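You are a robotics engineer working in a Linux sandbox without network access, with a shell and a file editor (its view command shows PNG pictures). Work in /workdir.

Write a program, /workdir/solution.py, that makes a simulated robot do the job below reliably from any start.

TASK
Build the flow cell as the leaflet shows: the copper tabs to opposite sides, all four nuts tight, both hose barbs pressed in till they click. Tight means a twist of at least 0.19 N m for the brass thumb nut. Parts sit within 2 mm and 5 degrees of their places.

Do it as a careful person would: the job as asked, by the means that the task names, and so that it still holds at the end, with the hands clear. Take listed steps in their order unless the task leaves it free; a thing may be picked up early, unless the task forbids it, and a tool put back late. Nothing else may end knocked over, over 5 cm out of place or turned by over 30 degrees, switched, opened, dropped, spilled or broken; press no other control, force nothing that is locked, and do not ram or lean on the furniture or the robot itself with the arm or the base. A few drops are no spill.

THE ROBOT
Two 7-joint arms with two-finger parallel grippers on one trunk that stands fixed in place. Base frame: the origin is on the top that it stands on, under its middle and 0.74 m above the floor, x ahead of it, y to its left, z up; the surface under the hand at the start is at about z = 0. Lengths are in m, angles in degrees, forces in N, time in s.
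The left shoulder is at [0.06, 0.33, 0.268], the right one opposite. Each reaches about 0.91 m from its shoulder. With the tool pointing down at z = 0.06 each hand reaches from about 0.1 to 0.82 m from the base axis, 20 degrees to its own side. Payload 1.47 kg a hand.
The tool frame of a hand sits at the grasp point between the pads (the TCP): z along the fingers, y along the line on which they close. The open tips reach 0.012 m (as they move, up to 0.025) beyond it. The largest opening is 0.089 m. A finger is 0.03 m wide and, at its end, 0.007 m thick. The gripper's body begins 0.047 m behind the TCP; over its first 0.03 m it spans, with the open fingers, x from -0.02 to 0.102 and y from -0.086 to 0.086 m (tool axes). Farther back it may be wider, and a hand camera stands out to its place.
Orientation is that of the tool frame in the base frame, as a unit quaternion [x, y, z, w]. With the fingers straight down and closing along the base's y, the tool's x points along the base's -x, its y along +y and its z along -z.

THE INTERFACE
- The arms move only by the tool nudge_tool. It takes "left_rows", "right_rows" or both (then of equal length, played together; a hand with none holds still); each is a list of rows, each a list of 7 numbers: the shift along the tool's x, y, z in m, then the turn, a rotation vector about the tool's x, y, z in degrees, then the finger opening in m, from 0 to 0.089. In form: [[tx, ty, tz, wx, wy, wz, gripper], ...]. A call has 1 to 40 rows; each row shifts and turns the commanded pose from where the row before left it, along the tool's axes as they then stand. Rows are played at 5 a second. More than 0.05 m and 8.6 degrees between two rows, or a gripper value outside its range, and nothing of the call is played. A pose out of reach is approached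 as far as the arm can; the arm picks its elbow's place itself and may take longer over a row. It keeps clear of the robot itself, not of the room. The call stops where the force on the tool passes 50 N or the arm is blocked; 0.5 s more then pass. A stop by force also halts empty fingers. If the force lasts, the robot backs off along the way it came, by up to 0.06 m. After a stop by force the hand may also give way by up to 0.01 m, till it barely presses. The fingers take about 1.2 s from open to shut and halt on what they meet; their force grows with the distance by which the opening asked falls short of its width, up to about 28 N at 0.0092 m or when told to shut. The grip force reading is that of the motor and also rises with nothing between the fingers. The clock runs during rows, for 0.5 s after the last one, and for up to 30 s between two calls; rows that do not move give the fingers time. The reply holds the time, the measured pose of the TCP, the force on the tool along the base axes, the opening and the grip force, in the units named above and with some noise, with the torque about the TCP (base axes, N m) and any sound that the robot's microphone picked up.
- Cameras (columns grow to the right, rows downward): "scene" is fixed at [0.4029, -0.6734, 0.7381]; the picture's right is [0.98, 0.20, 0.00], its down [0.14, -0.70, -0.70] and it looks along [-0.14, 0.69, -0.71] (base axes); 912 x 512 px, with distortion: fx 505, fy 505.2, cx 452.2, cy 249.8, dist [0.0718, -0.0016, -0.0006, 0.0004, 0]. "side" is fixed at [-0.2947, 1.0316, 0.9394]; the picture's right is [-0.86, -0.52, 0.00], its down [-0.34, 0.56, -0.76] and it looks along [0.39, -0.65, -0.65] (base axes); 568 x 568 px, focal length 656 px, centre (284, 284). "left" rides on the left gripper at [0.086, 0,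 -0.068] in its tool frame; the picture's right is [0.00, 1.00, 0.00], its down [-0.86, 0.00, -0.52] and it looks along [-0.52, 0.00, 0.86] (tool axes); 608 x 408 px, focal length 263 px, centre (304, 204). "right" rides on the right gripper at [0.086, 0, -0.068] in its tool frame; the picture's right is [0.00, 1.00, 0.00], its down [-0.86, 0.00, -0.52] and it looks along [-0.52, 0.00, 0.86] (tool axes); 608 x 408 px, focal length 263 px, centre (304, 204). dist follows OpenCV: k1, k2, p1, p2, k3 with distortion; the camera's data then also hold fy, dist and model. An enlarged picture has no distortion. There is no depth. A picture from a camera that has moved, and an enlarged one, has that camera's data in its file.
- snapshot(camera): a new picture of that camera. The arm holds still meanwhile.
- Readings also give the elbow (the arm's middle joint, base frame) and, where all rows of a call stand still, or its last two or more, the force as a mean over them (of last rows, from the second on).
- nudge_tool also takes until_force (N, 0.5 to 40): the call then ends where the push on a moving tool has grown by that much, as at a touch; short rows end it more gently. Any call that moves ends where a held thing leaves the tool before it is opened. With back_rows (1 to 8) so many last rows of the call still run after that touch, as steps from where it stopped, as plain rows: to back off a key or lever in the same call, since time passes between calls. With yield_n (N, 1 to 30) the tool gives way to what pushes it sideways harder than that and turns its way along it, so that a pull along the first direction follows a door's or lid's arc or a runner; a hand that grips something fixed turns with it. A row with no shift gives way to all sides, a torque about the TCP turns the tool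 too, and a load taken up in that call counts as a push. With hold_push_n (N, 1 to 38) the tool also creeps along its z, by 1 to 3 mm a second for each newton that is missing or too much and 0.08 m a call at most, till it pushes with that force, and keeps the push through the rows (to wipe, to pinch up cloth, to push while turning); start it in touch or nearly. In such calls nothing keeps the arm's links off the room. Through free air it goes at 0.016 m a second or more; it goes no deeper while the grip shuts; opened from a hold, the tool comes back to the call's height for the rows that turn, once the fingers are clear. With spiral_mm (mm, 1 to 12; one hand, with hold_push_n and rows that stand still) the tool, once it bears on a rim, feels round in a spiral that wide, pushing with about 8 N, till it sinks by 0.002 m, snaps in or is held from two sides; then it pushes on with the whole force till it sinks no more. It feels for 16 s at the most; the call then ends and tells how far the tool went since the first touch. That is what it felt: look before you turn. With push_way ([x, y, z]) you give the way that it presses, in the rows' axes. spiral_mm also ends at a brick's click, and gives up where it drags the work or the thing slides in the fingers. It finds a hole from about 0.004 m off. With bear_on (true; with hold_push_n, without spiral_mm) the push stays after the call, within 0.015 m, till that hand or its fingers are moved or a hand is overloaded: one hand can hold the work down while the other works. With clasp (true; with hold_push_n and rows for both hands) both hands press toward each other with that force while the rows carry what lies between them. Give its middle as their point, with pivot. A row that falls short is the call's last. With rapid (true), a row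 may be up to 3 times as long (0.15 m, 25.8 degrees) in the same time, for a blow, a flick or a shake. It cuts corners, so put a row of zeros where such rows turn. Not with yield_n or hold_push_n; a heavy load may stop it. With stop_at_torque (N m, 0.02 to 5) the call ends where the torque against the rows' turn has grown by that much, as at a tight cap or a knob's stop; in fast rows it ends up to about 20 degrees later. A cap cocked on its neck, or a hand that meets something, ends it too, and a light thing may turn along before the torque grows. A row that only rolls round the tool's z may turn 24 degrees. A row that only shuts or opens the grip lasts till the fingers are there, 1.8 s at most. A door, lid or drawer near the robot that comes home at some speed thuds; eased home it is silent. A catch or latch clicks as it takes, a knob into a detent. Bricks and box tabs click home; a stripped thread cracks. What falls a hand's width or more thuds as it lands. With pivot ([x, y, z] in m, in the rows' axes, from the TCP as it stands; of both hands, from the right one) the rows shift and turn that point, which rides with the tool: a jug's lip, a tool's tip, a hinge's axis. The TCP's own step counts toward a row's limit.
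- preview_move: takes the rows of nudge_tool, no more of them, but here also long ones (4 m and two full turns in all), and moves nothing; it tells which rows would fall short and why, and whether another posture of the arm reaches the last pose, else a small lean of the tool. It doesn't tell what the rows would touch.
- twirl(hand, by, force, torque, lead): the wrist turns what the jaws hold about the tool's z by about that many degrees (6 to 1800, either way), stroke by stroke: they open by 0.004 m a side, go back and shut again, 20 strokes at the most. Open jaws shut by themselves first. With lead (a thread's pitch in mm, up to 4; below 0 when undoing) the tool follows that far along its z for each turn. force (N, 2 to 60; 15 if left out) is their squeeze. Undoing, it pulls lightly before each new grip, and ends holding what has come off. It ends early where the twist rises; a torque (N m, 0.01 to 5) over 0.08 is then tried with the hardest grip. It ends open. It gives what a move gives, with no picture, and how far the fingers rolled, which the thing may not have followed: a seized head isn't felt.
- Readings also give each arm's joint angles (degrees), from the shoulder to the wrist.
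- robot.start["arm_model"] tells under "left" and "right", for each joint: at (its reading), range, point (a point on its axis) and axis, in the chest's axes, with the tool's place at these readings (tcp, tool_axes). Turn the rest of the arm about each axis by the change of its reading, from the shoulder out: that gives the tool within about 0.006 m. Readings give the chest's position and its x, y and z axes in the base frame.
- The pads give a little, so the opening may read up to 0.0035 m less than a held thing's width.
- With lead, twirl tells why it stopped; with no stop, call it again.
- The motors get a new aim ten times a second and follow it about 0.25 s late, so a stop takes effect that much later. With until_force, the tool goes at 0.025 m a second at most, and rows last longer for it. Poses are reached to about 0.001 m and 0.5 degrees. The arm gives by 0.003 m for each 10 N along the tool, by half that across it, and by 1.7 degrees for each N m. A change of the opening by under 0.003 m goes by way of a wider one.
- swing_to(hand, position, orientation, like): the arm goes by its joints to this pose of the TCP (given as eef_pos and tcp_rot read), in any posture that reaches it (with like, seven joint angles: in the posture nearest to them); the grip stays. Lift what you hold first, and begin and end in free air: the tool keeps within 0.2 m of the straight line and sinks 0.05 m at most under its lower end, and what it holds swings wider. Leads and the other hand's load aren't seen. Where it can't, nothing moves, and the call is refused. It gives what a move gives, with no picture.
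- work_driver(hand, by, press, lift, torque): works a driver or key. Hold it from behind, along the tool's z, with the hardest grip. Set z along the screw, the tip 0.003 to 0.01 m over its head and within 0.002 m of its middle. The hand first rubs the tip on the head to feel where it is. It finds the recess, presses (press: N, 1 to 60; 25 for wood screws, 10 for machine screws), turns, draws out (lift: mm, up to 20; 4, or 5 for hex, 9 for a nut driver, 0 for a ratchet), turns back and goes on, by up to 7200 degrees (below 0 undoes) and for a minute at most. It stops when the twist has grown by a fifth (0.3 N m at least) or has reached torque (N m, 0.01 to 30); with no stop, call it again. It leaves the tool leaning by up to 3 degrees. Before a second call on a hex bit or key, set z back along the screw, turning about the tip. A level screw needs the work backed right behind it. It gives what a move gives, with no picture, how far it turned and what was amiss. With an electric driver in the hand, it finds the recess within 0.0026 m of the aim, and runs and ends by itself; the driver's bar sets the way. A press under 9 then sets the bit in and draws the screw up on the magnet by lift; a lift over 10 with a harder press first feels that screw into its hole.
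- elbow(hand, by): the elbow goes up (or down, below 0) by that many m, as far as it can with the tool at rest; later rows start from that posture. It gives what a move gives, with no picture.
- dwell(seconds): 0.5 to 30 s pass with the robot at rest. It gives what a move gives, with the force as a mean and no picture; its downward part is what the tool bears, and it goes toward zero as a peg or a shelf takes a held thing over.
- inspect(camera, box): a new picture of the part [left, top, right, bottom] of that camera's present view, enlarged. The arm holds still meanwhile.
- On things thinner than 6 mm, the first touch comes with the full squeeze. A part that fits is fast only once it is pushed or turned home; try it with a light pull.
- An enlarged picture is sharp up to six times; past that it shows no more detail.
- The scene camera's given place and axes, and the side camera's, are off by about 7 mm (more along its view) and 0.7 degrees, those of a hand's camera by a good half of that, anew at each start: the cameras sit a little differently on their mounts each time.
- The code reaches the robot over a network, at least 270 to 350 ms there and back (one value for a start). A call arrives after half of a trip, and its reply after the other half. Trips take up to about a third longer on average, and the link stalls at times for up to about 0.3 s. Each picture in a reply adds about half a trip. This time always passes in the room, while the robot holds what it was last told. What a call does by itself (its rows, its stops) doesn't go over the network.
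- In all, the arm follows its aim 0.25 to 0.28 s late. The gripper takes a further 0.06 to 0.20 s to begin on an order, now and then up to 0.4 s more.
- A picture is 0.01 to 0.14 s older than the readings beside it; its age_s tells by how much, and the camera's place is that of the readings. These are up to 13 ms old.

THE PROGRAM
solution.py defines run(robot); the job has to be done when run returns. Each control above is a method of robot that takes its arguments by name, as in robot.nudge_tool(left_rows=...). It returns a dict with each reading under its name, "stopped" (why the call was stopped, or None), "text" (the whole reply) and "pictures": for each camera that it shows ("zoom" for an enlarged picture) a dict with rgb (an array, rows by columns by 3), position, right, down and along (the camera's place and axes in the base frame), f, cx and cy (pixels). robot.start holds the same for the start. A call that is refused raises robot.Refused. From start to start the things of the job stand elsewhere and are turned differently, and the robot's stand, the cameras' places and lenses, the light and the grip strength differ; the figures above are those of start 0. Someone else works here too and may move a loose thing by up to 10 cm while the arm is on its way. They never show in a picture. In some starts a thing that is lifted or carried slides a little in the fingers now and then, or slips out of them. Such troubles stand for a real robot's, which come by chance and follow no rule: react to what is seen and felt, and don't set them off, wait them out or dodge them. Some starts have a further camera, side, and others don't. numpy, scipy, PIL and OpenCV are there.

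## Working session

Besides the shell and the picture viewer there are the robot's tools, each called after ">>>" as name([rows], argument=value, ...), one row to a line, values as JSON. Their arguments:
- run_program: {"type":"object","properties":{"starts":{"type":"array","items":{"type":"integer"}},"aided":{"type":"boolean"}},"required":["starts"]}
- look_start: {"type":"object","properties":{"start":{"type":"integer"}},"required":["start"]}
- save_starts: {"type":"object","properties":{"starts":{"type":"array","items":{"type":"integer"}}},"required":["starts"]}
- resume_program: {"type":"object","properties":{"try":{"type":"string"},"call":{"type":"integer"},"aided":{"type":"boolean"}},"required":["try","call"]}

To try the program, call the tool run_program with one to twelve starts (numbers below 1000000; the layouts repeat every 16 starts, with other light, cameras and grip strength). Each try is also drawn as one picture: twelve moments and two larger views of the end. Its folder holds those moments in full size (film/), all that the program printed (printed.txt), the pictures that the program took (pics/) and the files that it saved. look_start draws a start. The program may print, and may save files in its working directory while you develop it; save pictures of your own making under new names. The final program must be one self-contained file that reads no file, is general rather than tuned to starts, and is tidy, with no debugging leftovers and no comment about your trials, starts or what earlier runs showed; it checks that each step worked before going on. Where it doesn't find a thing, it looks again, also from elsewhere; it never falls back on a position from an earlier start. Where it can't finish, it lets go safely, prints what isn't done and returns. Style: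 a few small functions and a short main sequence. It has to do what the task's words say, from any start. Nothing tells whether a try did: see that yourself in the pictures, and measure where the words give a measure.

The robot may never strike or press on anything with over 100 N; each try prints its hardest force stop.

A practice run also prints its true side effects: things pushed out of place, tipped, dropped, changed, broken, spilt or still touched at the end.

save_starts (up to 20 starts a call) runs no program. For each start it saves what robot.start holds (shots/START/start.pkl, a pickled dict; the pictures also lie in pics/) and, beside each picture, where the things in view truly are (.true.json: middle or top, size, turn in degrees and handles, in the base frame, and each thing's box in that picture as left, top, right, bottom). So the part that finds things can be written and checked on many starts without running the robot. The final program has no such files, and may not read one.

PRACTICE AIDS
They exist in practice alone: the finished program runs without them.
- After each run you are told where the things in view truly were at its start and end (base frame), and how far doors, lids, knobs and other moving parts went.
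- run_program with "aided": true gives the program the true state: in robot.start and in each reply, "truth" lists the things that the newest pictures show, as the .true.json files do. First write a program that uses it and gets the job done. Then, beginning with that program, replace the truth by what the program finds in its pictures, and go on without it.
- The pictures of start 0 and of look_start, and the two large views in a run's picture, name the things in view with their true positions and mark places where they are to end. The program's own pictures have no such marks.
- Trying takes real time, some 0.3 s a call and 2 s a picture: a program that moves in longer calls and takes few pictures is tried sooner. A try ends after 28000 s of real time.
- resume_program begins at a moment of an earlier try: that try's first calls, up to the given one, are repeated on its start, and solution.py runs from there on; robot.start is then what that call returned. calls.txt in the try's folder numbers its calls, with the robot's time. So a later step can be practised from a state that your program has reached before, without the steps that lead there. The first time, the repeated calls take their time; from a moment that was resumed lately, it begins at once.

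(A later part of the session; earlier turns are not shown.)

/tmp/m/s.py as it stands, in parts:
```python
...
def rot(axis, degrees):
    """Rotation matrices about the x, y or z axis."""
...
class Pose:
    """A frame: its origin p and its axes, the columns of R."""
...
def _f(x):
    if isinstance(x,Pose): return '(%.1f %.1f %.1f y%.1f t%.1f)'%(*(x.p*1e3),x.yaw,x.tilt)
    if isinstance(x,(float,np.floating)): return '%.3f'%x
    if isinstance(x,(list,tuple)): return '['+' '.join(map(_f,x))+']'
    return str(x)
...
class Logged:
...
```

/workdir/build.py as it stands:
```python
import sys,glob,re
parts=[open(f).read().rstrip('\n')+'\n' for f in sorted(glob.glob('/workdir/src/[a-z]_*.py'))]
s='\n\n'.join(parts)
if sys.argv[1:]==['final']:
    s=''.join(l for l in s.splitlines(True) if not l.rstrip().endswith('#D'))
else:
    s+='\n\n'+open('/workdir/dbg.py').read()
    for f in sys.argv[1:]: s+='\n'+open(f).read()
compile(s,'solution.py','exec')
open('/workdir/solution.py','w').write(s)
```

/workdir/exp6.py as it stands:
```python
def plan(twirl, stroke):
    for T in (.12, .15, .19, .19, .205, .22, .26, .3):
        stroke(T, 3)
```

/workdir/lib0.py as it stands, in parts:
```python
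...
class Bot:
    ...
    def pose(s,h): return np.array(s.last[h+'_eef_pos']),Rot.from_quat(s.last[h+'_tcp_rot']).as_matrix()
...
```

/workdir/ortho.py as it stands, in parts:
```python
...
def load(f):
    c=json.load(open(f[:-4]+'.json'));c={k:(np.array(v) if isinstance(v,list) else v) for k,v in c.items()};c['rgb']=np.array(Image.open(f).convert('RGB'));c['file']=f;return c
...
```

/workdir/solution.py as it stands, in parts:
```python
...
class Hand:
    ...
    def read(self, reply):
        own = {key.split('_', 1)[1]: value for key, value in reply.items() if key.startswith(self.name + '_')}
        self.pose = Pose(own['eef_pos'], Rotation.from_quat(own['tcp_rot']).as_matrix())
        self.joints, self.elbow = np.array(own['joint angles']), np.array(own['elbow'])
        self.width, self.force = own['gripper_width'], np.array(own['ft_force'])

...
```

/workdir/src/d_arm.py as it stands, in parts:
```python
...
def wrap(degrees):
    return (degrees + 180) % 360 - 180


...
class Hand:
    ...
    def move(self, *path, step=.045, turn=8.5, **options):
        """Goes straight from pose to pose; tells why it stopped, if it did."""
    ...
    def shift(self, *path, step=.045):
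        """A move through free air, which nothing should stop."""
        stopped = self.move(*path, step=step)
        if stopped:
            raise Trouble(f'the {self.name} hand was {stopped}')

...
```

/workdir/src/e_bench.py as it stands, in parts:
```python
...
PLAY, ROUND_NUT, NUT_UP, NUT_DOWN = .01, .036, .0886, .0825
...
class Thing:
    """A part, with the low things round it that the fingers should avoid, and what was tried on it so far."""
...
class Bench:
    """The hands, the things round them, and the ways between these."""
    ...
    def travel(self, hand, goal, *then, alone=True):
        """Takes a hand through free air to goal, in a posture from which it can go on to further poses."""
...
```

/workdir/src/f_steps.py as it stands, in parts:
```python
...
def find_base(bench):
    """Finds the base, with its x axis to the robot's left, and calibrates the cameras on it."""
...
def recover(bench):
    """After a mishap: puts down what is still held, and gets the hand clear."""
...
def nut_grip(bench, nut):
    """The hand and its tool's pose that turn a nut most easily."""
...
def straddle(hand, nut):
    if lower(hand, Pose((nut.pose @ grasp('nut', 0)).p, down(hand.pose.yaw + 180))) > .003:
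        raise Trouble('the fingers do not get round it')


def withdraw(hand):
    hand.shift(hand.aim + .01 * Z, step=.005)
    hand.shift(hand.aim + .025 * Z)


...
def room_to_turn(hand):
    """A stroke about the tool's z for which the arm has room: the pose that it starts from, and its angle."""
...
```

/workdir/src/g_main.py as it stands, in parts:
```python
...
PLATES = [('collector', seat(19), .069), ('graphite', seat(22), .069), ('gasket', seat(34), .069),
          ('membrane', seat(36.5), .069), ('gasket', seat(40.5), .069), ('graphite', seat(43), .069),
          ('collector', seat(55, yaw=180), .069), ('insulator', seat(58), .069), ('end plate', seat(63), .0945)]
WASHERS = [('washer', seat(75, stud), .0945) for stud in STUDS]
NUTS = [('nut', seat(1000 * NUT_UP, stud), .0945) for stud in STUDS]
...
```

```bash
cd /workdir && cat src/e_bench.py && ls runs | tail -30
```

```text
# ---------------------------------------------------------------- what is known of the bench

GRIPS = {'collector': (.052, -.002), 'graphite': (.052, .004), 'gasket': (.052, -.002),
         'membrane': (.052, -.0015), 'insulator': (.052, -.001), 'end plate': (.034, .0135),
         'washer': (.016, .001), 'nut': (.0256, .0075), 'barb': (.014, .011)}
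LYING_BARB = Pose((-.0178, 0, .0347), down(0, -25)), Pose((-.0203, 0, .0317), down(180, 83))
LEANS = 50, 30
PLAY, ROUND_NUT, NUT_UP, NUT_DOWN = .01, .036, .0886, .0825
WHOLE_BENCH = level((.36, .05), (.42, 1), CELL)
Grip = namedtuple('Grip', 'cost pose width final')


class Thing:
    """A part, with the low things round it that the fingers should avoid, and what was tried on it so far."""

    def __init__(self, kind, pose):
        self.kind, self.pose, self.snags = kind, pose, np.zeros((0, 3))
        self.failures, self.drags, self.holders, self.dropped = [], [], [], False

    @property
    def middle(self):
        return self.pose.out(middle(self.kind))

    @property
    def cloud(self):
        return self.pose.out(cloud(self.kind))

    def coincides(self, pose):
        return apart(self.pose, pose) < (.015 if self.kind in ROUND else .04)

    def gap(self, points):
        """How far points are from it, seen from above."""
        return np.linalg.norm(self.cloud[:, :2] - points[..., None, :2], axis=-1).min(-1)


def grasp(kind, spin, lean=0, slide=0):
    """The tool's pose in the frame of a part that it holds."""
    width, height = GRIPS[kind]
    R = down(spin, lean)
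    pad = np.array([-.01 * np.sign(np.round(R[2, 0], 3)), 0, tip(width)])
    return Pose(rot('z', spin) @ [slide, 0, height + .005 * abs(R[2, 0])] - R @ pad, R)


def plain_grips(kind):
    """The grips across a part's width or its tab; with the final ones it may be put in at once."""
    width, spins, grips = GRIPS[kind][0], range(0, 360, 15 if kind in ROUND else 180), []
    slides = (0, .009, -.009) if kind in ROUND else (0,) if kind == 'end plate' else np.linspace(-.048, .048, 9)
    for lean, spin, slide in product((0, 15, -15, 30, -30, 45, -45), spins, slides):
        if not (lean and slide and kind in ROUND):
            final = abs(slide) < .03 and (abs(lean) < 30 or kind not in ('washer', 'nut'))
            grips.append(Grip(abs(lean) / 10 + abs(slide) * (200 if kind in ROUND else 60), grasp(kind, spin, lean, slide), width, final))
    if kind == 'collector':
        grips += [Grip(2, grasp(kind, spin) + (.061, 0, tip(.02) - tip(width)), .02, False) for spin in spins]
    return grips + [Grip(1, pose, width, True) for pose in LYING_BARB if kind == 'barb']


def residue(R):
    """How many degrees a part stays tilted when it is laid down; the tool may lean further with its camera up."""
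    return max(np.degrees(np.arccos(np.clip(-R[2, 2], -1, 1))) - LEANS[int(R[2, 0] < .1)], 0)


def odd_grips(thing):
    """Grips on what stands up of a part that lies askew, just to get it out and to right it."""
    points, size, below, grips = skin(thing.kind)[0], SOLIDS[thing.kind][0, 2], -thing.pose.R[2], []
    slides, depths = ((0, .0105, -.0105), (size + .002, size - .002)) if thing.kind in ROUND else ((0, .018, -.018, .036, -.036), (.012, .007))
    acrosses = rot('z', np.arange(0, 360, 30)) @ Y if thing.kind in ROUND and below[2] > .9 else (Y, -Y, Z, -Z)
    for across, lean, slide, depth in product(acrosses, (0, 22, -22, 45, -45, 60, -60), slides, depths):
        if abs(below @ across) < .8:
            sideways = unit(np.cross(across, below))
            R = np.c_[sideways, across, np.cross(sideways, across)] @ rot('y', lean)
            band = (points @ R)[np.abs(points @ R[:, 0] - slide) < .012]
            end = band[:, 2].min(initial=1) + depth
            between = band[band[:, 2] < end, 1]
            if len(between) > 2:
                width = np.ptp(between) + .0006
                pose = Pose(middle(thing.kind) + R @ [slide, between.min() + np.ptp(between) / 2, end - tip(width)], R)
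                if R[2, 2] < .8 and width < OPEN - PLAY and (thing.pose @ pose).out(corners(fingers(width)))[:, 2].min() > 0:
                    cost = (residue(R) / 32) ** 2 + abs(lean) / 60 + 30 * abs(slide) + 200 * (depths[0] - depth)
                    grips.append(Grip(3.5 + cost + abs(across[2]) * (thing.kind in ROUND), pose, width, False))
    return grips


def backed(pose, by):
    return pose @ Pose(-by * Z)


def clearance(pose, prisms, points):
    """How far some prisms that ride on the tool stay from points."""
    near = points[np.linalg.norm((points - pose.p)[:, :2], axis=1) < .26]
    return distance(prisms, pose.into(near)).min(initial=.15)


def by_cost(items):
    return sorted(items, key=lambda item: item[0])


class Bench:
    """The hands, the things round them, and the ways between these."""

    def __init__(self, robot):
        self.hands, self.able, self.busy = [Hand(robot, 'left'), Hand(robot, 'right')], [], None
        self.base, self.built, self.loose, self.absent, self.wanted = None, [], [], [], []
        self.tall = self.vacant = np.zeros((0, 3))
        self.load, self.grip, self.held, self.surveys, self.wall = None, None, None, 0, np.inf

    def things(self, but=None):
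        return [thing for thing in (self.base, *self.built, *self.loose) if thing and thing is not but]

    def obstacles(self, but=None):
        return np.concatenate([self.tall, *[thing.cloud for thing in self.things(but)]])

    def covers(self, near=None):
        """What stands on the base and may hide things; for a part, the base and its neighbours too."""
        things = self.built + ([self.base, *self.loose] if near else [])
        return [(thing.pose, SOLIDS[thing.kind]) for thing in things
                if not near or thing is not near and apart(thing.pose, near.pose) < .15]

    def clear_round(self, thing):
        """Drops the guess that something tall stands right at a part: big things may have open sides."""
        self.tall = self.tall[np.linalg.norm(self.tall - thing.middle, axis=1) > .045]

    def move_base(self, pose):
        before, pose = self.base.pose.inverse(), Pose(pose.p * [1, 1, 0], rot('z', pose.yaw))
        for thing in self.built:
            thing.pose = pose @ before @ thing.pose
        self.base.pose = pose

    def plausible(self, kind, pose, but=None):
        """If a thing may lie somewhere: not in a place that something else is known to take."""
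        for thing in self.things(but):
            if thing in self.loose and thing.kind == kind and thing.coincides(pose):
                return False
            if thing.kind == 'base':
                in_the_way = pose.p[2] < .012
            else:
                alike = thing in self.loose or thing.kind in ROUND and (thing.kind == 'nut') == (kind == 'nut')
                in_the_way = kind in ROUND and alike and thing.middle[2] > pose.p[2] - .007
            if in_the_way and thing.gap(pose.p) < .007:
                return False
        feet = [Pose(), *(Pose(hand.shoulder) for hand in self.hands)]
        in_front = pose.p[0] > .02 and min(apart(pose, foot) for foot in feet) > .08
        return in_front and np.linalg.norm(self.tall[:, :2] - pose.p[:2], axis=1).min(initial=1) > .005

    def park(self, hand):
        bearing = 65 * hand.side
        self.travel(hand, Pose(hand.shoulder + rot('z', bearing) @ [.43, 0, .08], down(bearing + 180)), alone=False)

    def way(self, hand, goal):
        """A route to goal that keeps off the wall and goes over what stands on the bench; a load is carried low."""
        points, body, route = self.obstacles(self.load), gripper(hand.width), hand.route(goal)
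        if self.load:
            load = self.held.out(corners(SOLIDS[self.load.kind]))
            body = np.r_[body, mm(disc(1000 * np.hypot(*load.T[:2]).max() + 10, -47, 1000 * load[:, 2].max()))]
        for i, pose in enumerate(route[1:-1], 1):
            pose += (min(0, self.wall - .02 - pose.out(corners(body))[:, 0].max()), 0, .055 - pose.out(load)[:, 2].min() if self.load else 0)
            while pose.p[2] < .36 and clearance(pose, body, points) < .015:
                pose += .01 * Z
            route[i] = pose
        heights = np.pad([pose.p[2] for pose in route], 1)
        return [Pose([*pose.p[:2], heights[i:i + 3].max()], pose.R) for i, pose in enumerate(route)] + [goal]

    def rise(self, hand):
        """Draws a hand up to where its arm has room to swing, if need be back the way it came; tells if it got there."""
        for path in self.way(hand, hand.tucked(hand.aim)), hand.trail[::-1]:
            with suppress(Refusal):
                hand.shift(*path)
            if hand.pose.p[2] > .13:
                return True

    def travel(self, hand, goal, *then, alone=True):
        """Takes a hand through free air to goal, in a posture from which it can go on to further poses."""
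        if alone and self.busy is not hand:
            self.park(self.hands[hand is self.hands[0]])
            self.busy = hand
        if hand.elbow[2] < .42:
            hand.call('elbow', hand.aim, hand=hand.name, by=.2)
        postures = hand.postures((goal, *then)[-1])[0]
        others = [posture for posture in postures if np.abs(posture - postures[0]).max() > 90]
        twisted = not self.load and any(abs(hand.joints[i]) > 100 > abs(posture[i]) for posture in postures[:1] for i in (2, 4))
        for posture in [None][twisted:] + list(postures[:1]) + others[:1]:
            if posture is not None and self.rise(hand):
                with suppress(Refusal):
                    hand.swing(hand.tucked(goal), posture)
            route = self.way(hand, goal)
            hindrance = hand.hindrance(route[0], *route[-2:0:-4][::-1], goal, *then)
            if not hindrance:
                hand.trail = route
                return hand.shift(*route)
            if 'no clear posture' in hindrance:
                break
        raise Refusal(f'the {hand.name} hand finds no way')

    def free(self, hand, pose, width, points, gap):
        """If the gripper has room at a pose."""
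        shape = gripper(width)
        posts = [(arm.shoulder, .068 if arm is hand else .14) for arm in self.hands] + [(.268 * Z, .05)]
        body = pose.out(corners(shape[6:]))
        return (all(clearance(pose, shape, top + np.arange(-.26, .08, .02)[:, None] * Z) > room for top, room in posts)
                and body[:, 2].min() > .015 and body[:, 0].max() < self.wall - .01 and clearance(pose, shape, points) > gap)

    def viewpoint(self, hand, target, slant, reach, taken=(), aside=0):
        """A handy tool pose for a look at target, if it can be from another side than those taken."""
        points, found = self.obstacles(), []
        screens = points[(points[:, 2] > target[2] + .025) & (np.linalg.norm(points - target, axis=1) < reach)]
        for yaw in range(0, 360, 20):
            pose = hand.facing(target + rot('z', yaw) @ Y * aside, yaw, slant, reach)
            cost = hand.strain(pose)
            if cost < 3 and all(apart(pose, other) > .02 for other in taken) and self.free(hand, pose, OPEN, points, .02):
                off_line = np.linalg.norm(np.cross(screens - target, unit((pose @ hand.mount).p - target)), axis=1)
                cost += 2 * (off_line.min(initial=1) < .02) + abs(wrap(pose.yaw - hand.pose.yaw)) / 200
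                found.append((cost - min([70] + [abs(wrap(pose.yaw - other.yaw)) for other in taken]) / 15, pose))
        if not found:
            raise Refusal(f'the {hand.name} hand has no place to look from')
        return by_cost(found)[0][1]

    def effort(self, hand, tool, width, points):
        """How awkward it is to let go of a load with the tool at a pose."""
        strain = hand.strain(tool, tool + .07 * Z)
        if strain > 4 or not self.free(hand, tool + .002 * Z, width + .006, points, .001):
            return np.inf
        return strain + 100 * max(.006 - clearance(tool, gripper(width + .006), points), 0)

    def delivery(self, hand, thing, held, target):
        """Of the poses that a held part may be given at target, the handiest, with its cost."""
        points = self.obstacles(thing)
        points = points[points[:, 2] > target.p[2] + .004]
        spins = range(0, 360, 20 if thing.kind in ROUND else 360 if thing.kind == 'collector' else 180)
        poses = [target @ Pose(R=rot('z', spin)) for spin in spins]
        return by_cost([(self.effort(hand, pose @ held.inverse(), GRIPS[thing.kind][0], points), pose) for pose in poses])[0]

    def plan(self, thing, target):
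        """The best way to take a thing up: a hand and a grip."""
        points, deliveries, best = self.obstacles(thing), {}, (30, None, None)
        grips = plain_grips(thing.kind) + (odd_grips(thing) if thing.pose.R[2, 2] < .996 else [])
        for grip, hand in product(by_cost(grips), self.able):
            tool, width = thing.pose @ grip.pose, grip.width + PLAY
            cost = grip.cost + (tool.tilt / 40) ** 2 + .4 * (hand is not self.busy) + .4 * thing.holders.count(hand)
            cost += sum(.4 + 5 * np.exp(-8 * np.sum(turn_of(R.T @ tool.R) ** 2)) for other, R in thing.failures if other is hand)
            if cost > best[0] or tool.R[2, 2] > -.4 or tool.out(corners(fingers(width)))[:, 2].min() < -.0035:
                continue
            cost += min(np.clip(1 - distance(fingers(width), tool.into(thing.snags)) / .003, 0, 1).sum() / 4, 12)
            cost += hand.strain(tool, backed(tool, .07)) if cost < best[0] else 0
            if cost > best[0] or not self.free(hand, tool, width, points, -.002):
                continue
            key = hand, (round(grip.pose.R[2, 0], 2), grip.cost) if thing.kind in ROUND else id(grip)
            if target and grip.final and key not in deliveries:
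                deliveries[key] = self.delivery(hand, thing, grip.pose.inverse(), target)[0]
            gap = clearance(tool, gripper(width), points)
            cost += 150 * max(.008 - gap, 0) + 4 * (gap < 0) + (min(deliveries.get(key, 0), 7) if grip.final else 4)
            best = by_cost([best, (cost, hand, grip)])[0]
        return best[1:]
029_start33
029_start38
029_start44
030_start49
030_start50
030_start51
030_start53
030_start54
030_start56
030_start57
030_start59
030_start60
030_start61
030_start62
030_start63
031_start48
031_start52
031_start55
031_start57
031_start58
031_start65
031_start66
031_start69
031_start73
031_start76
031_start79
031_start89
032_start69
033_start69
034_start69
```

```bash
cd /workdir && cat truth.py | head -40; python3 -c "
import json,glob
f=sorted(glob.glob('shots/9/pics/*scene*.true.json'))[0]
t=json.load(open(f))
t=t if isinstance(t,list) else t.get('things',t)
for x in t[:30]: print({k:v for k,v in x.items() if k!='box'})
" | cut -c1-250; grep -n "STUDS\s*=" src/*.py; grep -n "^STUDS\|PORTS" src/*.py | head
```

```text
import json,glob,pickle,sys
def truth(s):
    out=[]
    for f in sorted(glob.glob(f'shots/{s}/pics/*.true.json')):
        for t in json.load(open(f))['things']:
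            if not any(o['name']==t['name'] and o.get('centre')==t.get('centre') for o in out): out.append(t)
    return sorted(out,key=lambda t:t['name'])
if __name__=='__main__':
  for s in sys.argv[1:]:
    d=pickle.load(open(f'shots/{s}/start.pkl','rb'))
    print('==',s,'L',d['left_eef_pos'],d['left_tcp_rot'],'R',d['right_eef_pos'],d['right_tcp_rot'],'chest',d['chest position'],d['arm_model']['left']['point'][0],d['arm_model']['right']['point'][0])
    last=None
    for t in truth(s):
        if t['name']!=last: print('\n ' if last else ' ',t['name'][:10],end=': ')
        last=t['name']
        print(t.get('centre'),int(t.get('yaw',0)),('T%s'%t.get('tilt')) if t.get('tilt') else '',end='; ')
    print()
{'name': 'current collector', 'centre': [0.344, 0.647, 0.016], 'size': [0.118, 0.052, 0.003], 'yaw': 2.0, 'tilt': 0, 'foot_top_z': [0.014, 0.017]}
{'name': 'graphite plate', 'centre': [0.337, 0.475, 0.023], 'size': [0.088, 0.052, 0.012], 'yaw': -53.0, 'tilt': 0, 'foot_top_z': [0.017, 0.029]}
{'name': 'gasket', 'centre': [0.334, 0.477, 0.015], 'size': [0.088, 0.052, 0.002], 'yaw': 2.0, 'tilt': 0, 'foot_top_z': [0.014, 0.017]}
{'name': 'membrane frame', 'centre': [0.083, 0.714, 0.016], 'size': [0.088, 0.052, 0.004], 'yaw': 22.0, 'tilt': 0, 'foot_top_z': [0.014, 0.018]}
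{'name': 'gasket', 'centre': [0.179, 0.477, 0.015], 'size': [0.088, 0.052, 0.002], 'yaw': 22.0, 'tilt': 0, 'foot_top_z': [0.014, 0.017]}
{'name': 'graphite plate', 'centre': [0.561, 0.668, 0.006], 'size': [0.088, 0.052, 0.012], 'yaw': -100.0, 'tilt': 0, 'foot_top_z': [0.0, 0.012]}
{'name': 'current collector', 'centre': [0.346, 0.562, 0.016], 'size': [0.118, 0.052, 0.003], 'yaw': 2.0, 'tilt': 0, 'foot_top_z': [0.014, 0.017]}
{'name': 'insulator plate', 'centre': [0.115, 0.635, 0.017], 'size': [0.088, 0.052, 0.005], 'yaw': 22.0, 'tilt': 0, 'foot_top_z': [0.014, 0.019]}
{'name': 'end plate', 'centre': [0.223, 0.082, 0.013], 'size': [0.13, 0.09, 0.026], 'yaw': -166.0, 'tilt': 0, 'foot_top_z': [0.0, 0.026]}
{'name': 'spring washer', 'centre': [0.13, 0.401, 0.004], 'size': [0.016, 0.016, 0.008], 'yaw': 154.0, 'tilt': 0, 'foot_top_z': [0.0, 0.008]}
{'name': 'spring washer', 'centre': [0.463, -0.048, 0.004], 'size': [0.016, 0.016, 0.008], 'yaw': -3.0, 'tilt': 0, 'foot_top_z': [0.0, 0.008]}
{'name': 'spring washer', 'centre': [0.362, 0.371, 0.004], 'size': [0.016, 0.016, 0.008], 'yaw': -115.0, 'tilt': 0, 'foot_top_z': [0.0, 0.008]}
{'name': 'spring washer', 'centre': [0.369, -0.164, 0.004], 'size': [0.016, 0.016, 0.008], 'yaw': 110.0, 'tilt': 0, 'foot_top_z': [0.0, 0.008]}
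{'name': 'brass thumb nut', 'centre': [0.519, 0.014, 0.007], 'size': [0.026, 0.026, 0.013], 'yaw': -129.0, 'tilt': 0, 'foot_top_z': [0.0, 0.013]}
{'name': 'brass thumb nut', 'centre': [0.374, 0.276, 0.007], 'size': [0.026, 0.026, 0.013], 'yaw': -89.0, 'tilt': 0, 'foot_top_z': [0.0, 0.013]}
{'name': 'brass thumb nut', 'centre': [0.331, -0.003, 0.018], 'size': [0.026, 0.026, 0.013], 'yaw': -134.0, 'tilt': 0, 'foot_top_z': [0.011, 0.024]}
src/a_geometry.py:48:STUDS = [(52.4, 33.2), (-52.4, -33.2), (52.4, -33.2), (-52.4, 33.2)]
src/a_geometry.py:48:STUDS = [(52.4, 33.2), (-52.4, -33.2), (52.4, -33.2), (-52.4, 33.2)]
src/a_geometry.py:49:PORTS = [(18, 0), (-18, 0)]
src/a_geometry.py:69:    'end plate': mm(*pin_holes(12), *[disc(3.7, 0, 12, *stud) for stud in STUDS], *[disc(3.2, 12, 26, *port) for port in PORTS]),
src/g_main.py:12:BARBS = [('barb', seat(80.5, port), .089) for port in PORTS]
```

```bash
cd /workdir && cat > exp8.py <<'EOF'
def run(robot):
    robot = Logged(robot)
    b = Bench(robot)
    find_base(b)
    b.built = [Thing(k, b.base.pose @ s) for k, s, _ in PLATES + WASHERS + NUTS]
    for nut in b.built[-4:]: nut.pose.p[2] = NUT_DOWN
    print('base', _f(b.base.pose), [h.name for h in b.able])
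    for nut in b.built[-4:]:
        try:
            hand, tool = nut_grip(b, nut)
            hand.grip = ROUND_NUT
            b.travel(hand, tool + .03 * Z, tool)
            straddle(hand, nut)
            j0, p0 = hand.joints, hand.pose
            start, angle = room_to_turn(hand)
            hand.shift(start)
            j1, p1 = hand.joints, hand.pose
            stopped = hand.move(hand.aim @ Pose(R=rot('z', angle)), turn=3.1, stop_at_torque=.21)
            print(hand.name, angle, 'j7', j0[6], j1[6], hand.joints[6], 'yaw %.0f %.0f %.0f' % (p0.yaw, p1.yaw, hand.pose.yaw), 'rolled %.0f' % wrap(start.yaw - hand.pose.yaw), 'drift %.1f' % (1e3 * np.linalg.norm(hand.pose.p - p0.p)), stopped)
            withdraw(hand)
        except Trouble as t:
            print('TROUBLE', t); recover(b)
EOF
python3 build.py exp8.py
```

```text
(no output)
```

>>> run_program(starts=[9,8,15,14,2], aided=true)

```text
start 9: the program ran to its end; ended at 272 s after 126 calls; force stops 0; side effects: none; picture: runs/035_start9/film.png
truly, at the start (base frame, m): current collector middle [0.344, 0.647, 0.016], turned 2.0 degrees; graphite plate middle [0.337, 0.475, 0.023], turned -53.0 degrees; gasket middle [0.334, 0.477, 0.015], turned 2.0 degrees; membrane frame middle [0.083, 0.714, 0.016], turned 22.0 degrees; gasket middle [0.179, 0.477, 0.015], turned 22.0 degrees; graphite plate middle [0.561, 0.668, 0.006], turned -100.0 degrees; current collector middle [0.346, 0.562, 0.016], turned 2.0 degrees; insulator plate middle [0.115, 0.635, 0.017], turned 22.0 degrees; end plate middle [0.223, 0.082, 0.013], turned -166.0 degrees; spring washer middle [0.13, 0.401, 0.004], turned 154.0 degrees; spring washer middle [0.463, -0.048, 0.004], turned -3.0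 degrees; spring washer middle [0.362, 0.371, 0.004], turned -115.0 degrees; spring washer middle [0.369, -0.164, 0.004], turned 110.0 degrees; brass thumb nut middle [0.519, 0.014, 0.007], turned -129.0 degrees; brass thumb nut middle [0.374, 0.276, 0.007], turned -89.0 degrees; brass thumb nut middle [0.331, -0.003, 0.018], turned -134.0 degrees
truly, at the end (base frame, m): current collector middle [0.344, 0.647, 0.016], turned 2.0 degrees; graphite plate middle [0.337, 0.475, 0.023], turned -53.0 degrees; gasket middle [0.334, 0.477, 0.015], turned 2.0 degrees; membrane frame middle [0.083, 0.714, 0.016], turned 22.0 degrees; gasket middle [0.179, 0.477, 0.015], turned 22.0 degrees; graphite plate middle [0.561, 0.668, 0.006], turned -100.0 degrees; current collector middle [0.346, 0.562, 0.016], turned 2.0 degrees; insulator plate middle [0.115, 0.635, 0.017], turned 22.0 degrees; end plate middle [0.223, 0.082, 0.013], turned -166.0 degrees; spring washer middle [0.13, 0.401, 0.004], turned 154.0 degrees; spring washer middle [0.463, -0.048, 0.004], turned -3.0 degrees; spring washer middle [0.362, 0.371, 0.004], turned -115.0 degrees; spring washer middle [0.369, -0.164, 0.004], turned 110.0 degrees; brass thumb nut middle [0.519, 0.014, 0.007], turned -129.0 degrees; brass thumb nut middle [0.374, 0.276, 0.007], turned -89.0 degrees; brass thumb nut middle [0.331, -0.003, 0.018], turned -134.0 degrees
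base (259.0 330.2 -0.0 y90.0 t0.0) ['right', 'left']
left 60 j7 -86.9 -62.3 -112.2 yaw -90 -60 -120 rolled 60 drift 1.3 None
right 60 j7 13.6 -14.3 41.2 yaw 60 90 30 rolled 60 drift 1.2 None
left 60 j7 107.1 133.5 81.4 yaw 150 180 120 rolled 60 drift 0.7 None
left 60 j7 -71.5 -46.5 -96.5 yaw -90 -60 -120 rolled 60 drift 1.4 None

start 8: the program ran to its end; ended at 197 s after 100 calls; force stops 0; side effects: none; picture: runs/035_start8/film.png
truly, at the start (base frame, m): current collector middle [0.421, 0.834, 0.016], turned -5.0 degrees; graphite plate middle [0.631, 0.698, 0.006], turned -86.0 degrees; gasket middle [0.392, 0.666, 0.015], turned -5.0 degrees; membrane frame middle [0.181, 0.844, 0.016], turned -12.0 degrees; gasket middle [0.123, 0.596, 0.027], turned -12.0 degrees; graphite plate middle [0.081, 0.603, 0.019], turned -115.0 degrees; current collector middle [0.414, 0.749, 0.016], turned -5.0 degrees; insulator plate middle [0.162, 0.761, 0.017], turned -12.0 degrees; end plate middle [0.229, 0.259, 0.013], turned 175.0 degrees; spring washer middle [0.174, 0.454, 0.004], turned -129.0 degrees; spring washer middle [0.472, 0.398, 0.004], turned -139.0 degrees; spring washer middle [0.333, 0.178, 0.004], turned -105.0 degrees; spring washer middle [0.562, 0.063, 0.004], turned -138.0 degrees; brass thumb nut middle [0.47, 0.444, 0.007], turned 51.0 degrees; brass thumb nut middle [0.407, 0.265, 0.018], turned -2.0 degrees; brass thumb nut middle [0.318, 0.123, 0.007], turned 158.0 degrees
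truly, at the end (base frame, m): current collector middle [0.421, 0.834, 0.016], turned -5.0 degrees; graphite plate middle [0.631, 0.698, 0.006], turned -86.0 degrees; gasket middle [0.392, 0.666, 0.015], turned -5.0 degrees; membrane frame middle [0.181, 0.844, 0.016], turned -12.0 degrees; gasket middle [0.123, 0.596, 0.027], turned -12.0 degrees; graphite plate middle [0.081, 0.603, 0.019], turned -115.0 degrees; current collector middle [0.414, 0.749, 0.016], turned -5.0 degrees; insulator plate middle [0.162, 0.761, 0.017], turned -12.0 degrees; end plate middle [0.229, 0.259, 0.013], turned 175.0 degrees; spring washer middle [0.174, 0.454, 0.004], turned -129.0 degrees; spring washer middle [0.472, 0.398, 0.004], turned -139.0 degrees; spring washer middle [0.333, 0.178, 0.004], turned -105.0 degrees; spring washer middle [0.562, 0.063, 0.004], turned -138.0 degrees; brass thumb nut middle [0.47, 0.444, 0.007], turned 51.0 degrees; brass thumb nut middle [0.407, 0.265, 0.018], turned -2.0 degrees; brass thumb nut middle [0.318, 0.123, 0.007], turned 158.0 degrees
base (310.6 480.0 -0.0 y90.0 t0.0) ['left']
left 60 j7 78.6 106.1 51.4 yaw 120 150 90 rolled 60 drift 1.7 None
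left 60 j7 -12.8 14.7 -40.6 yaw 0 30 -30 rolled 60 drift 0.3 None
left 60 j7 114.0 143.2 84.9 yaw 150 -180 120 rolled 60 drift 1.1 None
left 60 j7 -92.7 -67.1 -118.9 yaw -90 -60 -120 rolled 60 drift 1.7 None

start 15: the program ran to its end; ended at 208 s after 100 calls; force stops 0; side effects: none; picture: runs/035_start15/film.png
truly, at the start (base frame, m): current collector middle [0.301, 0.807, 0.016], turned 10.0 degrees; graphite plate middle [0.309, 0.792, 0.023], turned -154.0 degrees; gasket middle [0.315, 0.637, 0.015], turned 10.0 degrees; membrane frame middle [0.139, 0.865, 0.016], turned 10.0 degrees; gasket middle [0.181, 0.614, 0.015], turned 11.0 degrees; graphite plate middle [0.251, 0.636, 0.023], turned -146.0 degrees; current collector middle [0.315, 0.723, 0.016], turned 10.0 degrees; insulator plate middle [0.153, 0.781, 0.017], turned 10.0 degrees; end plate middle [0.212, 0.227, 0.013], turned -142.0 degrees; spring washer middle [0.381, 0.291, 0.015], turned 157.0 degrees; spring washer middle [0.438, 0.384, 0.004], turned 0.0 degrees; spring washer middle [0.324, 0.156, 0.004], turned -124.0 degrees; spring washer middle [0.305, 0.085, 0.004], turned -85.0 degrees; brass thumb nut middle [0.623, 0.191, 0.007], turned -13.0 degrees; brass thumb nut middle [0.532, 0.18, 0.007], turned 93.0 degrees; brass thumb nut middle [0.474, 0.279, 0.012], turned 26.0 degrees
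truly, at the end (base frame, m): current collector middle [0.301, 0.807, 0.016], turned 10.0 degrees; graphite plate middle [0.309, 0.792, 0.023], turned -154.0 degrees; gasket middle [0.315, 0.637, 0.015], turned 10.0 degrees; membrane frame middle [0.139, 0.865, 0.016], turned 10.0 degrees; gasket middle [0.181, 0.614, 0.015], turned 11.0 degrees; graphite plate middle [0.251, 0.636, 0.023], turned -146.0 degrees; current collector middle [0.315, 0.723, 0.016], turned 10.0 degrees; insulator plate middle [0.153, 0.781, 0.017], turned 10.0 degrees; end plate middle [0.212, 0.227, 0.013], turned -142.0 degrees; spring washer middle [0.381, 0.291, 0.015], turned 157.0 degrees; spring washer middle [0.438, 0.384, 0.004], turned 0.0 degrees; spring washer middle [0.324, 0.156, 0.004], turned -124.0 degrees; spring washer middle [0.305, 0.085, 0.004], turned -85.0 degrees; brass thumb nut middle [0.623, 0.191, 0.007], turned -13.0 degrees; brass thumb nut middle [0.532, 0.18, 0.007], turned 93.0 degrees; brass thumb nut middle [0.474, 0.279, 0.012], turned 26.0 degrees
base (309.8 479.4 -0.0 y90.0 t0.0) ['left']
left 60 j7 28.1 54.8 0.2 yaw 60 90 30 rolled 60 drift 0.7 None
left 60 j7 -62.3 -35.4 -88.8 yaw -60 -30 -90 rolled 60 drift 0.5 None
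left 60 j7 115.7 144.7 86.5 yaw 150 180 120 rolled 60 drift 0.4 None
left 60 j7 -86.5 -60.9 -112.7 yaw -90 -60 -120 rolled 60 drift 0.4 None

start 14: the program ran to its end; ended at 252 s after 123 calls; force stops 0; side effects: none; picture: runs/035_start14/film.png
truly, at the start (base frame, m): current collector middle [0.448, 0.74, 0.016], turned -5.0 degrees; graphite plate middle [0.088, 0.647, 0.006], turned 115.0 degrees; gasket middle [0.418, 0.572, 0.015], turned -5.0 degrees; membrane frame middle [0.275, 0.783, 0.016], turned 0.0 degrees; gasket middle [0.275, 0.528, 0.015], turned 0.0 degrees; graphite plate middle [0.291, 0.861, 0.006], turned -20.0 degrees; current collector middle [0.44, 0.656, 0.016], turned -5.0 degrees; insulator plate middle [0.275, 0.698, 0.017], turned 0.0 degrees; end plate middle [0.126, 0.159, 0.013], turned 157.0 degrees; spring washer middle [0.404, 0.412, 0.004], turned 40.0 degrees; spring washer middle [0.388, 0.104, 0.015], turned 49.0 degrees; spring washer middle [0.529, -0.019, 0.004], turned 124.0 degrees; spring washer middle [0.165, 0.268, 0.004], turned 41.0 degrees; brass thumb nut middle [0.462, 0.084, 0.018], turned -6.0 degrees; brass thumb nut middle [0.447, -0.075, 0.007], turned 101.0 degrees; brass thumb nut middle [0.529, 0.096, 0.007], turned -124.0 degrees
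truly, at the end (base frame, m): current collector middle [0.448, 0.74, 0.016], turned -5.0 degrees; graphite plate middle [0.088, 0.647, 0.006], turned 115.0 degrees; gasket middle [0.418, 0.572, 0.015], turned -5.0 degrees; membrane frame middle [0.275, 0.783, 0.016], turned 0.0 degrees; gasket middle [0.275, 0.528, 0.015], turned 0.0 degrees; graphite plate middle [0.291, 0.861, 0.006], turned -20.0 degrees; current collector middle [0.44, 0.656, 0.016], turned -5.0 degrees; insulator plate middle [0.275, 0.698, 0.017], turned 0.0 degrees; end plate middle [0.126, 0.159, 0.013], turned 157.0 degrees; spring washer middle [0.404, 0.412, 0.004], turned 40.0 degrees; spring washer middle [0.388, 0.104, 0.015], turned 49.0 degrees; spring washer middle [0.529, -0.019, 0.004], turned 124.0 degrees; spring washer middle [0.165, 0.268, 0.004], turned 41.0 degrees; brass thumb nut middle [0.462, 0.084, 0.018], turned -6.0 degrees; brass thumb nut middle [0.447, -0.075, 0.007], turned 101.0 degrees; brass thumb nut middle [0.529, 0.096, 0.007], turned -124.0 degrees
base (309.4 381.1 -0.0 y89.9 t0.0) ['right', 'left']
left 60 j7 -75.0 -48.0 -101.7 yaw -90 -60 -120 rolled 60 drift 1.2 None
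left 60 j7 -64.8 -37.3 -91.5 yaw -60 -30 -90 rolled 60 drift 0.9 None
left 60 j7 2.3 28.6 -25.0 yaw 30 59 -0 rolled 60 drift 1.2 None
right 60 j7 116.9 87.4 145.3 yaw -30 0 -60 rolled 60 drift 1.6 None

start 2: the program ran to its end; ended at 274 s after 130 calls; force stops 0; side effects: none; picture: runs/035_start2/film.png
truly, at the start (base frame, m): current collector middle [0.431, 0.58, 0.016], turned 3.0 degrees; graphite plate middle [0.465, 0.641, 0.016], turned 107.0 degrees; gasket middle [0.426, 0.41, 0.015], turned 3.0 degrees; membrane frame middle [0.159, 0.665, 0.016], turned 23.0 degrees; gasket middle [0.261, 0.431, 0.026], turned 23.0 degrees; graphite plate middle [0.293, 0.45, 0.021], turned 27.0 degrees; current collector middle [0.436, 0.496, 0.016], turned 3.0 degrees; insulator plate middle [0.192, 0.587, 0.017], turned 23.0 degrees; end plate middle [0.162, -0.065, 0.013], turned 20.0 degrees; spring washer middle [0.188, 0.077, 0.004], turned 20.0 degrees; spring washer middle [0.31, 0.029, 0.004], turned 20.0 degrees; spring washer middle [0.396, 0.257, 0.004], turned 33.0 degrees; spring washer middle [0.257, 0.122, 0.004], turned -6.0 degrees; brass thumb nut middle [0.334, 0.154, 0.007], turned -88.0 degrees; brass thumb nut middle [0.47, -0.192, 0.007], turned 161.0 degrees; brass thumb nut middle [0.46, 0.24, 0.007], turned 144.0 degrees
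truly, at the end (base frame, m): current collector middle [0.431, 0.58, 0.016], turned 3.0 degrees; graphite plate middle [0.465, 0.641, 0.016], turned 107.0 degrees; gasket middle [0.426, 0.41, 0.015], turned 3.0 degrees; membrane frame middle [0.159, 0.665, 0.016], turned 23.0 degrees; gasket middle [0.261, 0.431, 0.026], turned 23.0 degrees; graphite plate middle [0.293, 0.45, 0.021], turned 27.0 degrees; current collector middle [0.436, 0.496, 0.016], turned 3.0 degrees; insulator plate middle [0.192, 0.587, 0.017], turned 23.0 degrees; end plate middle [0.162, -0.065, 0.013], turned 20.0 degrees; spring washer middle [0.188, 0.077, 0.004], turned 20.0 degrees; spring washer middle [0.31, 0.029, 0.004], turned 20.0 degrees; spring washer middle [0.396, 0.257, 0.004], turned 33.0 degrees; spring washer middle [0.257, 0.122, 0.004], turned -6.0 degrees; brass thumb nut middle [0.334, 0.154, 0.007], turned -88.0 degrees; brass thumb nut middle [0.47, -0.192, 0.007], turned 161.0 degrees; brass thumb nut middle [0.46, 0.24, 0.007], turned 144.0 degrees
base (310.4 280.4 -0.0 y89.9 t0.0) ['right', 'left']
right 60 j7 83.4 53.9 112.6 yaw -30 0 -60 rolled 60 drift 0.8 None
right 60 j7 -56.3 -83.4 -28.5 yaw 120 150 90 rolled 60 drift 0.5 None
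left 60 j7 -42.9 -14.5 -70.7 yaw -90 -60 -120 rolled 60 drift 1.5 None
right 60 j7 43.1 15.3 71.2 yaw 30 60 -0 rolled 60 drift 1.5 None
```

```bash
cd /workdir && python3 build.py final && cp solution.py final_v8.py && wc -l solution.py && grep -n "note(\|sketch(\|dump(\|#D\|open(\|SNUG\|truth\|pickle\|Logged" solution.py; grep -n "#" solution.py; python3 -m pyflakes solution.py 2>&1 | head; python3 - <<'EOF'
import ast,re
s=open('/workdir/solution.py').read()
t=ast.parse(s)
names=[]
for n in ast.walk(t):
    if isinstance(n,(ast.FunctionDef,ast.ClassDef)): names.append(n.name)
for n in t.body:
    if isinstance(n,ast.Assign):
        for x in n.targets:
            for y in ast.walk(x):
                if isinstance(y,ast.Name): names.append(y.id)
    if isinstance(n,(ast.Import,ast.ImportFrom)):
        names+= [a.asname or a.name for a in n.names]
print([n for n in set(names) if len(re.findall(r'\b'+n+r'\b',s))<2])
EOF
sed -n 1,200p solution.py
```

```text
1688 solution.py
25:# ---------------------------------------------------------------- shapes and poses
191:# ---------------------------------------------------------------- pictures
382:# ---------------------------------------------------------------- finding things by colour
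585:# ---------------------------------------------------------------- arms
806:# ---------------------------------------------------------------- what is known of the bench
1059:# ---------------------------------------------------------------- looking
1253:# ---------------------------------------------------------------- handling
1636:# ---------------------------------------------------------------- the job
1648:TIGHT = (.28, .28, .26, .26, .24, .24, .22, .22, .21, .21, .21)  # N m, stroke by stroke: a weak grip slips before the first
python3.13: No module named pyflakes
['__add__', '__matmul__', 'run']
"""Builds the flow cell of the leaflet: nine plates, four washers, four nuts, two hose barbs.

Both hand cameras are calibrated on the cell's base. Every part is found by colour, measured by
fitting its outline to close pictures, measured again in the hand, put in by touch and checked.
"""
from collections import namedtuple
from contextlib import suppress
from functools import cached_property, lru_cache
from itertools import islice, product

import cv2
import numpy as np
from scipy.spatial import KDTree
from scipy.spatial.transform import Rotation


class Trouble(Exception):
    """A step did not work out."""


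class Refusal(Trouble):
    """The robot would not do what it was asked."""


# ---------------------------------------------------------------- shapes and poses

X, Y, Z = np.eye(3)


def mm(*rows):
    """Rounded prisms: x, y, half length, half width, corner radius, bottom, top."""
    return np.array(rows, float).reshape(-1, 7) / 1000


def disc(radius, bottom, top, x=0, y=0):
    return x, y, radius, radius, radius, bottom, top


def sheet(thickness):
    return 0, 0, 44, 26, 3, 0, thickness


def pin_holes(thickness):
    return [disc(2.9, 0, thickness, *pin) for pin in PINS]


PINS = [(35.2, 0), (-35.2, 0)]
STUDS = [(52.4, 33.2), (-52.4, -33.2), (52.4, -33.2), (-52.4, 33.2)]
PORTS = [(18, 0), (-18, 0)]
SOLIDS = {
    'base': mm((0, 0, 74.8, 54.4, 0, 0, 15.6), (0, 0, 44, 26, 0, 15.6, 19),
               *[disc(2.4, 19, 69, *pin) for pin in PINS], *[disc(3, 15.6, 94.5, *stud) for stud in STUDS]),
    'collector': mm(sheet(3), (59, 0, 15, 10, 0, 0, 3)),
    'graphite': mm(sheet(12)),
    'gasket': mm(sheet(2.5)),
    'membrane': mm(sheet(4)),
    'insulator': mm(sheet(5)),
    'end plate': mm((0, 0, 65, 45, 6, 0, 12), (0, 0, 30, 17, 3, 12, 26)),
    'washer': mm(disc(8, 0, 8)),
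    'nut': mm(disc(12.8, 4, 13), disc(8, 0, 4)),
    'barb': mm(disc(7, 9, 21), disc(2.6, 0, 9), disc(3.6, 21, 30.6), disc(2.6, 30.6, 34.5)),
}
HOLES = {
    'collector': mm(*pin_holes(3), disc(2, 0, 3, 65)),
    'graphite': mm(*pin_holes(12)),
    'gasket': mm(*pin_holes(2.5), (0, 0, 25, 17, 0, 0, 2.5)),
    'membrane': mm(*pin_holes(4), (0, 0, 23, 15, 0, 3.5, 4)),
    'insulator': mm(*pin_holes(5)),
    'end plate': mm(*pin_holes(12), *[disc(3.7, 0, 12, *stud) for stud in STUDS], *[disc(3.2, 12, 26, *port) for port in PORTS]),
    'washer': mm(disc(3.4, 0, 8)),
    'nut': mm(disc(3.3, 0, 13)),
}
ROUND = ('washer', 'nut', 'barb')


def unit(v):
    return v / np.maximum(np.linalg.norm(v, axis=-1, keepdims=True), 1e-12)


def rot(axis, degrees):
    """Rotation matrices about the x, y or z axis."""
    angle = np.radians(np.asarray(degrees, float))
    i = 'xyz'.index(axis)
    j, k = (i + 1) % 3, (i + 2) % 3
    R = np.zeros(angle.shape + (3, 3))
    R[..., i, i] = 1
    R[..., j, j] = R[..., k, k] = np.cos(angle)
    R[..., k, j], R[..., j, k] = np.sin(angle), -np.sin(angle)
    return R


def turned(vector):
    return Rotation.from_rotvec(vector).as_matrix()


def turn_of(R):
    return Rotation.from_matrix(R).as_rotvec()


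class Pose:
    """A frame: its origin p and its axes, the columns of R."""

    def __init__(self, p=(0, 0, 0), R=np.eye(3)):
        self.p, self.R = np.array(p, float), np.array(R, float)

    def __matmul__(self, other):
        return Pose(self.out(other.p), self.R @ other.R)

    def __add__(self, shift):
        return Pose(self.p + shift, self.R)

    def inverse(self):
        return Pose(-self.p @ self.R, self.R.T)

    def out(self, points):
        return np.asarray(points) @ self.R.T + self.p

    def into(self, points):
        return (points - self.p) @ self.R

    def nudged(self, twist):
        return Pose(self.p + twist[:3], turned(twist[3:]) @ self.R)

    @property
    def yaw(self):
        return np.degrees(np.arctan2(self.R[1, 0], self.R[0, 0]))

    @property
    def tilt(self):
        return np.degrees(np.arccos(min(1, abs(self.R[2, 2]))))


def apart(a, b):
    """The level distance of two poses."""
    return np.linalg.norm((a.p - b.p)[:2])


def distance(prisms, points):
    """The signed distance from points to the nearest of some prisms."""
    x, y, a, b, r, bottom, top = prisms.T
    u, v = np.abs(points[..., :1] - x) - a + r, np.abs(points[..., 1:2] - y) - b + r
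    side = np.hypot(np.maximum(u, 0), np.maximum(v, 0)) + np.minimum(np.maximum(u, v), 0) - r
    rise = np.maximum(bottom - points[..., 2:], points[..., 2:] - top)
    return (np.hypot(np.maximum(side, 0), np.maximum(rise, 0)) + np.minimum(np.maximum(side, rise), 0)).min(-1)


def corners(prisms):
    return np.array([(x + i * a, y + j * b, z) for x, y, a, b, _, *ends in prisms
                     for i, j, z in product((1, -1), (1, -1), ends)])


@lru_cache(None)
def rim(prism):
    """Points round a prism's outline with their outward normals."""
    x, y, a, b, r = prism[:5]
    points, normals = [], []
    for k, (sx, sy) in enumerate(((1, 1), (-1, 1), (-1, -1), (1, -1))):
        corner = np.array([x + sx * (a - r), y + sy * (b - r), 0])
        for angle in 90 * (k + np.linspace(0, 1, 2 * int(3 + r * 300) + 1)[1::2]) if r else ():
            normals.append(rot('z', angle) @ X)
            points.append(corner + r * normals[-1])
        normal, length = rot('z', 90 * k + 90) @ X, 2 * ((a, b)[k % 2] - r)
        for s in np.linspace(0, length, 2 * int(length / .0025) + 1)[1::2]:
            normals.append(normal)
            points.append(corner + r * normal + s * np.cross(Z, normal))
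    return np.array(points), np.array(normals)


@lru_cache(None)
def cloud(kind):
    """Points all over a shape."""
    points = []
    for prism in SOLIDS[kind]:
        outline, centre = rim(tuple(prism))[0][::2], prism[:2] @ [X, Y]
        points += [outline + height * Z for height in np.linspace(*prism[5:], 2 + int(np.ptp(prism[5:]) / .015))]
        points += [centre + (outline - centre) * s + prism[6] * Z for s in np.arange(0, 1, .007 / prism[3])]
    return np.concatenate(points)


def middle(kind):
    return SOLIDS[kind][:, 6].max() / 2 * Z


def levelled(pose, limit=5):
    """A pose set level, if it is nearly so."""
    return Pose(pose.p, rot('z', pose.yaw)) if pose.R[2, 2] > 0 and pose.tilt < limit else pose




# ---------------------------------------------------------------- pictures

class Lens:
    """What is known of a hand's camera: how it really sits, and the bench top's tint in it."""

    def __init__(self):
        self.error, self.tint = Pose(), np.zeros(2)


class View:
```

```bash
cd /workdir && sed -i "s|^else:|    s=re.sub(r'\\\\n{4,}','\\\\n\\\\n\\\\n',s)\nelse:|" build.py && cat build.py && python3 build.py final && cp solution.py final_v8.py && wc -l solution.py && grep -n "twirl" src_v6/*.py final_v7.py exp6.py exp5.py | cut -c1-220; grep -h twirl runs/031_start66/log.txt | cut -c1-420 | head -12
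```

```text
import sys,glob,re
parts=[open(f).read().rstrip('\n')+'\n' for f in sorted(glob.glob('/workdir/src/[a-z]_*.py'))]
s='\n\n'.join(parts)
if sys.argv[1:]==['final']:
    s=''.join(l for l in s.splitlines(True) if not l.rstrip().endswith('#D'))
    s=re.sub(r'\n{4,}','\n\n\n',s)
else:
    s+='\n\n'+open('/workdir/dbg.py').read()
    for f in sys.argv[1:]: s+='\n'+open(f).read()
compile(s,'solution.py','exec')
open('/workdir/solution.py','w').write(s)
1686 solution.py
src_v6/f_steps.py:556:        reply = hand.call('twirl', hand=hand.name, by=by, lead=1, force=15, torque=torque)
final_v7.py:1586:        reply = hand.call('twirl', hand=hand.name, by=by, lead=1, force=15, torque=torque)
exp6.py:1:def plan(twirl, stroke):
exp5.py:25:    def twirl(T):
exp5.py:26:        centre(); r = h.call('twirl', hand=h.name, by=360, lead=1, force=15, torque=T); truth('twirl %.2f rolled %.0f' % (T, r['fingers rolled']))
exp5.py:28:    plan(twirl, stroke)
exp5.py:29:def plan(twirl, stroke):
exp5.py:30:    twirl(.26); twirl(.26)
729 1417s     r twirl 0 {'by': 1500, 'lead': 1, 'force': 15, 'torque': 0.08} (276.8 331.7 118.4 y-80.6 t0.5) F [ 0.3 -0.5 -0.5] w38.5/0 J  {'fingers rolled': 950.0, 'strokes': 6} 
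731 1480s     r twirl 0 {'by': 1500, 'lead': 1, 'force': 15, 'torque': 0.08} (276.8 332.0 116.1 y-90.8 t0.5) F [ 0.1 -0.1 -0.3] w38.5/0 J  {'fingers rolled': 910.0, 'strokes': 6} 
733 1518s     r twirl 0 {'by': 1500, 'lead': 1, 'force': 15, 'torque': 0.08} (276.5 331.6 114.5 y20.0 t0.6) F [-0.5 -0.2 -0.9] w38.6/0 J  {'stopped': 'the twist at the wrist rose to the torque asked for', 'fingers rolled': 285.0, 'strokes': 4} 
742 1593s     r twirl 0 {'by': 1500, 'lead': 1, 'force': 15, 'torque': 0.08} (342.9 227.9 118.4 y-100.0 t0.7) F [0.1 0.7 0.3] w38.6/0 J  {'fingers rolled': 1030.0, 'strokes': 7} 
744 1655s     r twirl 0 {'by': 1500, 'lead': 1, 'force': 15, 'torque': 0.08} (343.4 227.7 115.7 y-100.4 t0.8) F [-0.5 -0.2  0.8] w38.7/0 J  {'fingers rolled': 900.0, 'strokes': 6} 
746 1683s     r twirl 0 {'by': 1500, 'lead': 1, 'force': 15, 'torque': 0.08} (343.3 228.0 115.4 y-29.1 t0.3) F [ 0.7  0.  -0.2] w38.8/0 J  {'stopped': 'the twist at the wrist rose to the torque asked for', 'fingers rolled': 134.0, 'strokes': 3} 
756 1769s     l twirl 0 {'by': 1500, 'lead': 1, 'force': 15, 'torque': 0.08} (343.2 331.4 119.9 y159.4 t0.4) F [-0.4 -0.9 -0.2] w38.3/0 J  {'fingers rolled': 1010.0, 'strokes': 7} 
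758 1832s     l twirl 0 {'by': 1500, 'lead': 1, 'force': 15, 'torque': 0.08} (342.8 332.0 115.8 y158.7 t0.7) F [1.6 0.  0. ] w38.5/0 J  {'fingers rolled': 900.0, 'strokes': 6} 
760 1868s     l twirl 0 {'by': 1500, 'lead': 1, 'force': 15, 'torque': 0.08} (342.6 332.0 114.7 y-15.1 t0.4) F [-0.1  0.3 -1. ] w38.5/0 J  {'stopped': 'the twist at the wrist rose to the torque asked for', 'fingers rolled': 208.0, 'strokes': 4} 
770 1949s     r twirl 0 {'by': 1500, 'lead': 1, 'force': 15, 'torque': 0.08} (277.0 228.0 119.1 y-90.6 t0.9) F [0.1 0.2 0.1] w38.1/0 J  {'fingers rolled': 930.0, 'strokes': 6} 
772 2011s     r twirl 0 {'by': 1500, 'lead': 1, 'force': 15, 'torque': 0.08} (277.0 228.3 117.2 y-90.6 t0.6) F [ 0.5  0.3 -0.5] w38.3/0 J  {'fingers rolled': 900.0, 'strokes': 6} 
774 2049s     r twirl 0 {'by': 1500, 'lead': 1, 'force': 15, 'torque': 0.08} (277.4 227.8 114.5 y11.1 t0.5) F [ 0.2 -0.3  0.2] w38.5/0 J  {'stopped': 'the twist at the wrist rose to the torque asked for', 'fingers rolled': 311.0, 'strokes': 4} 
```

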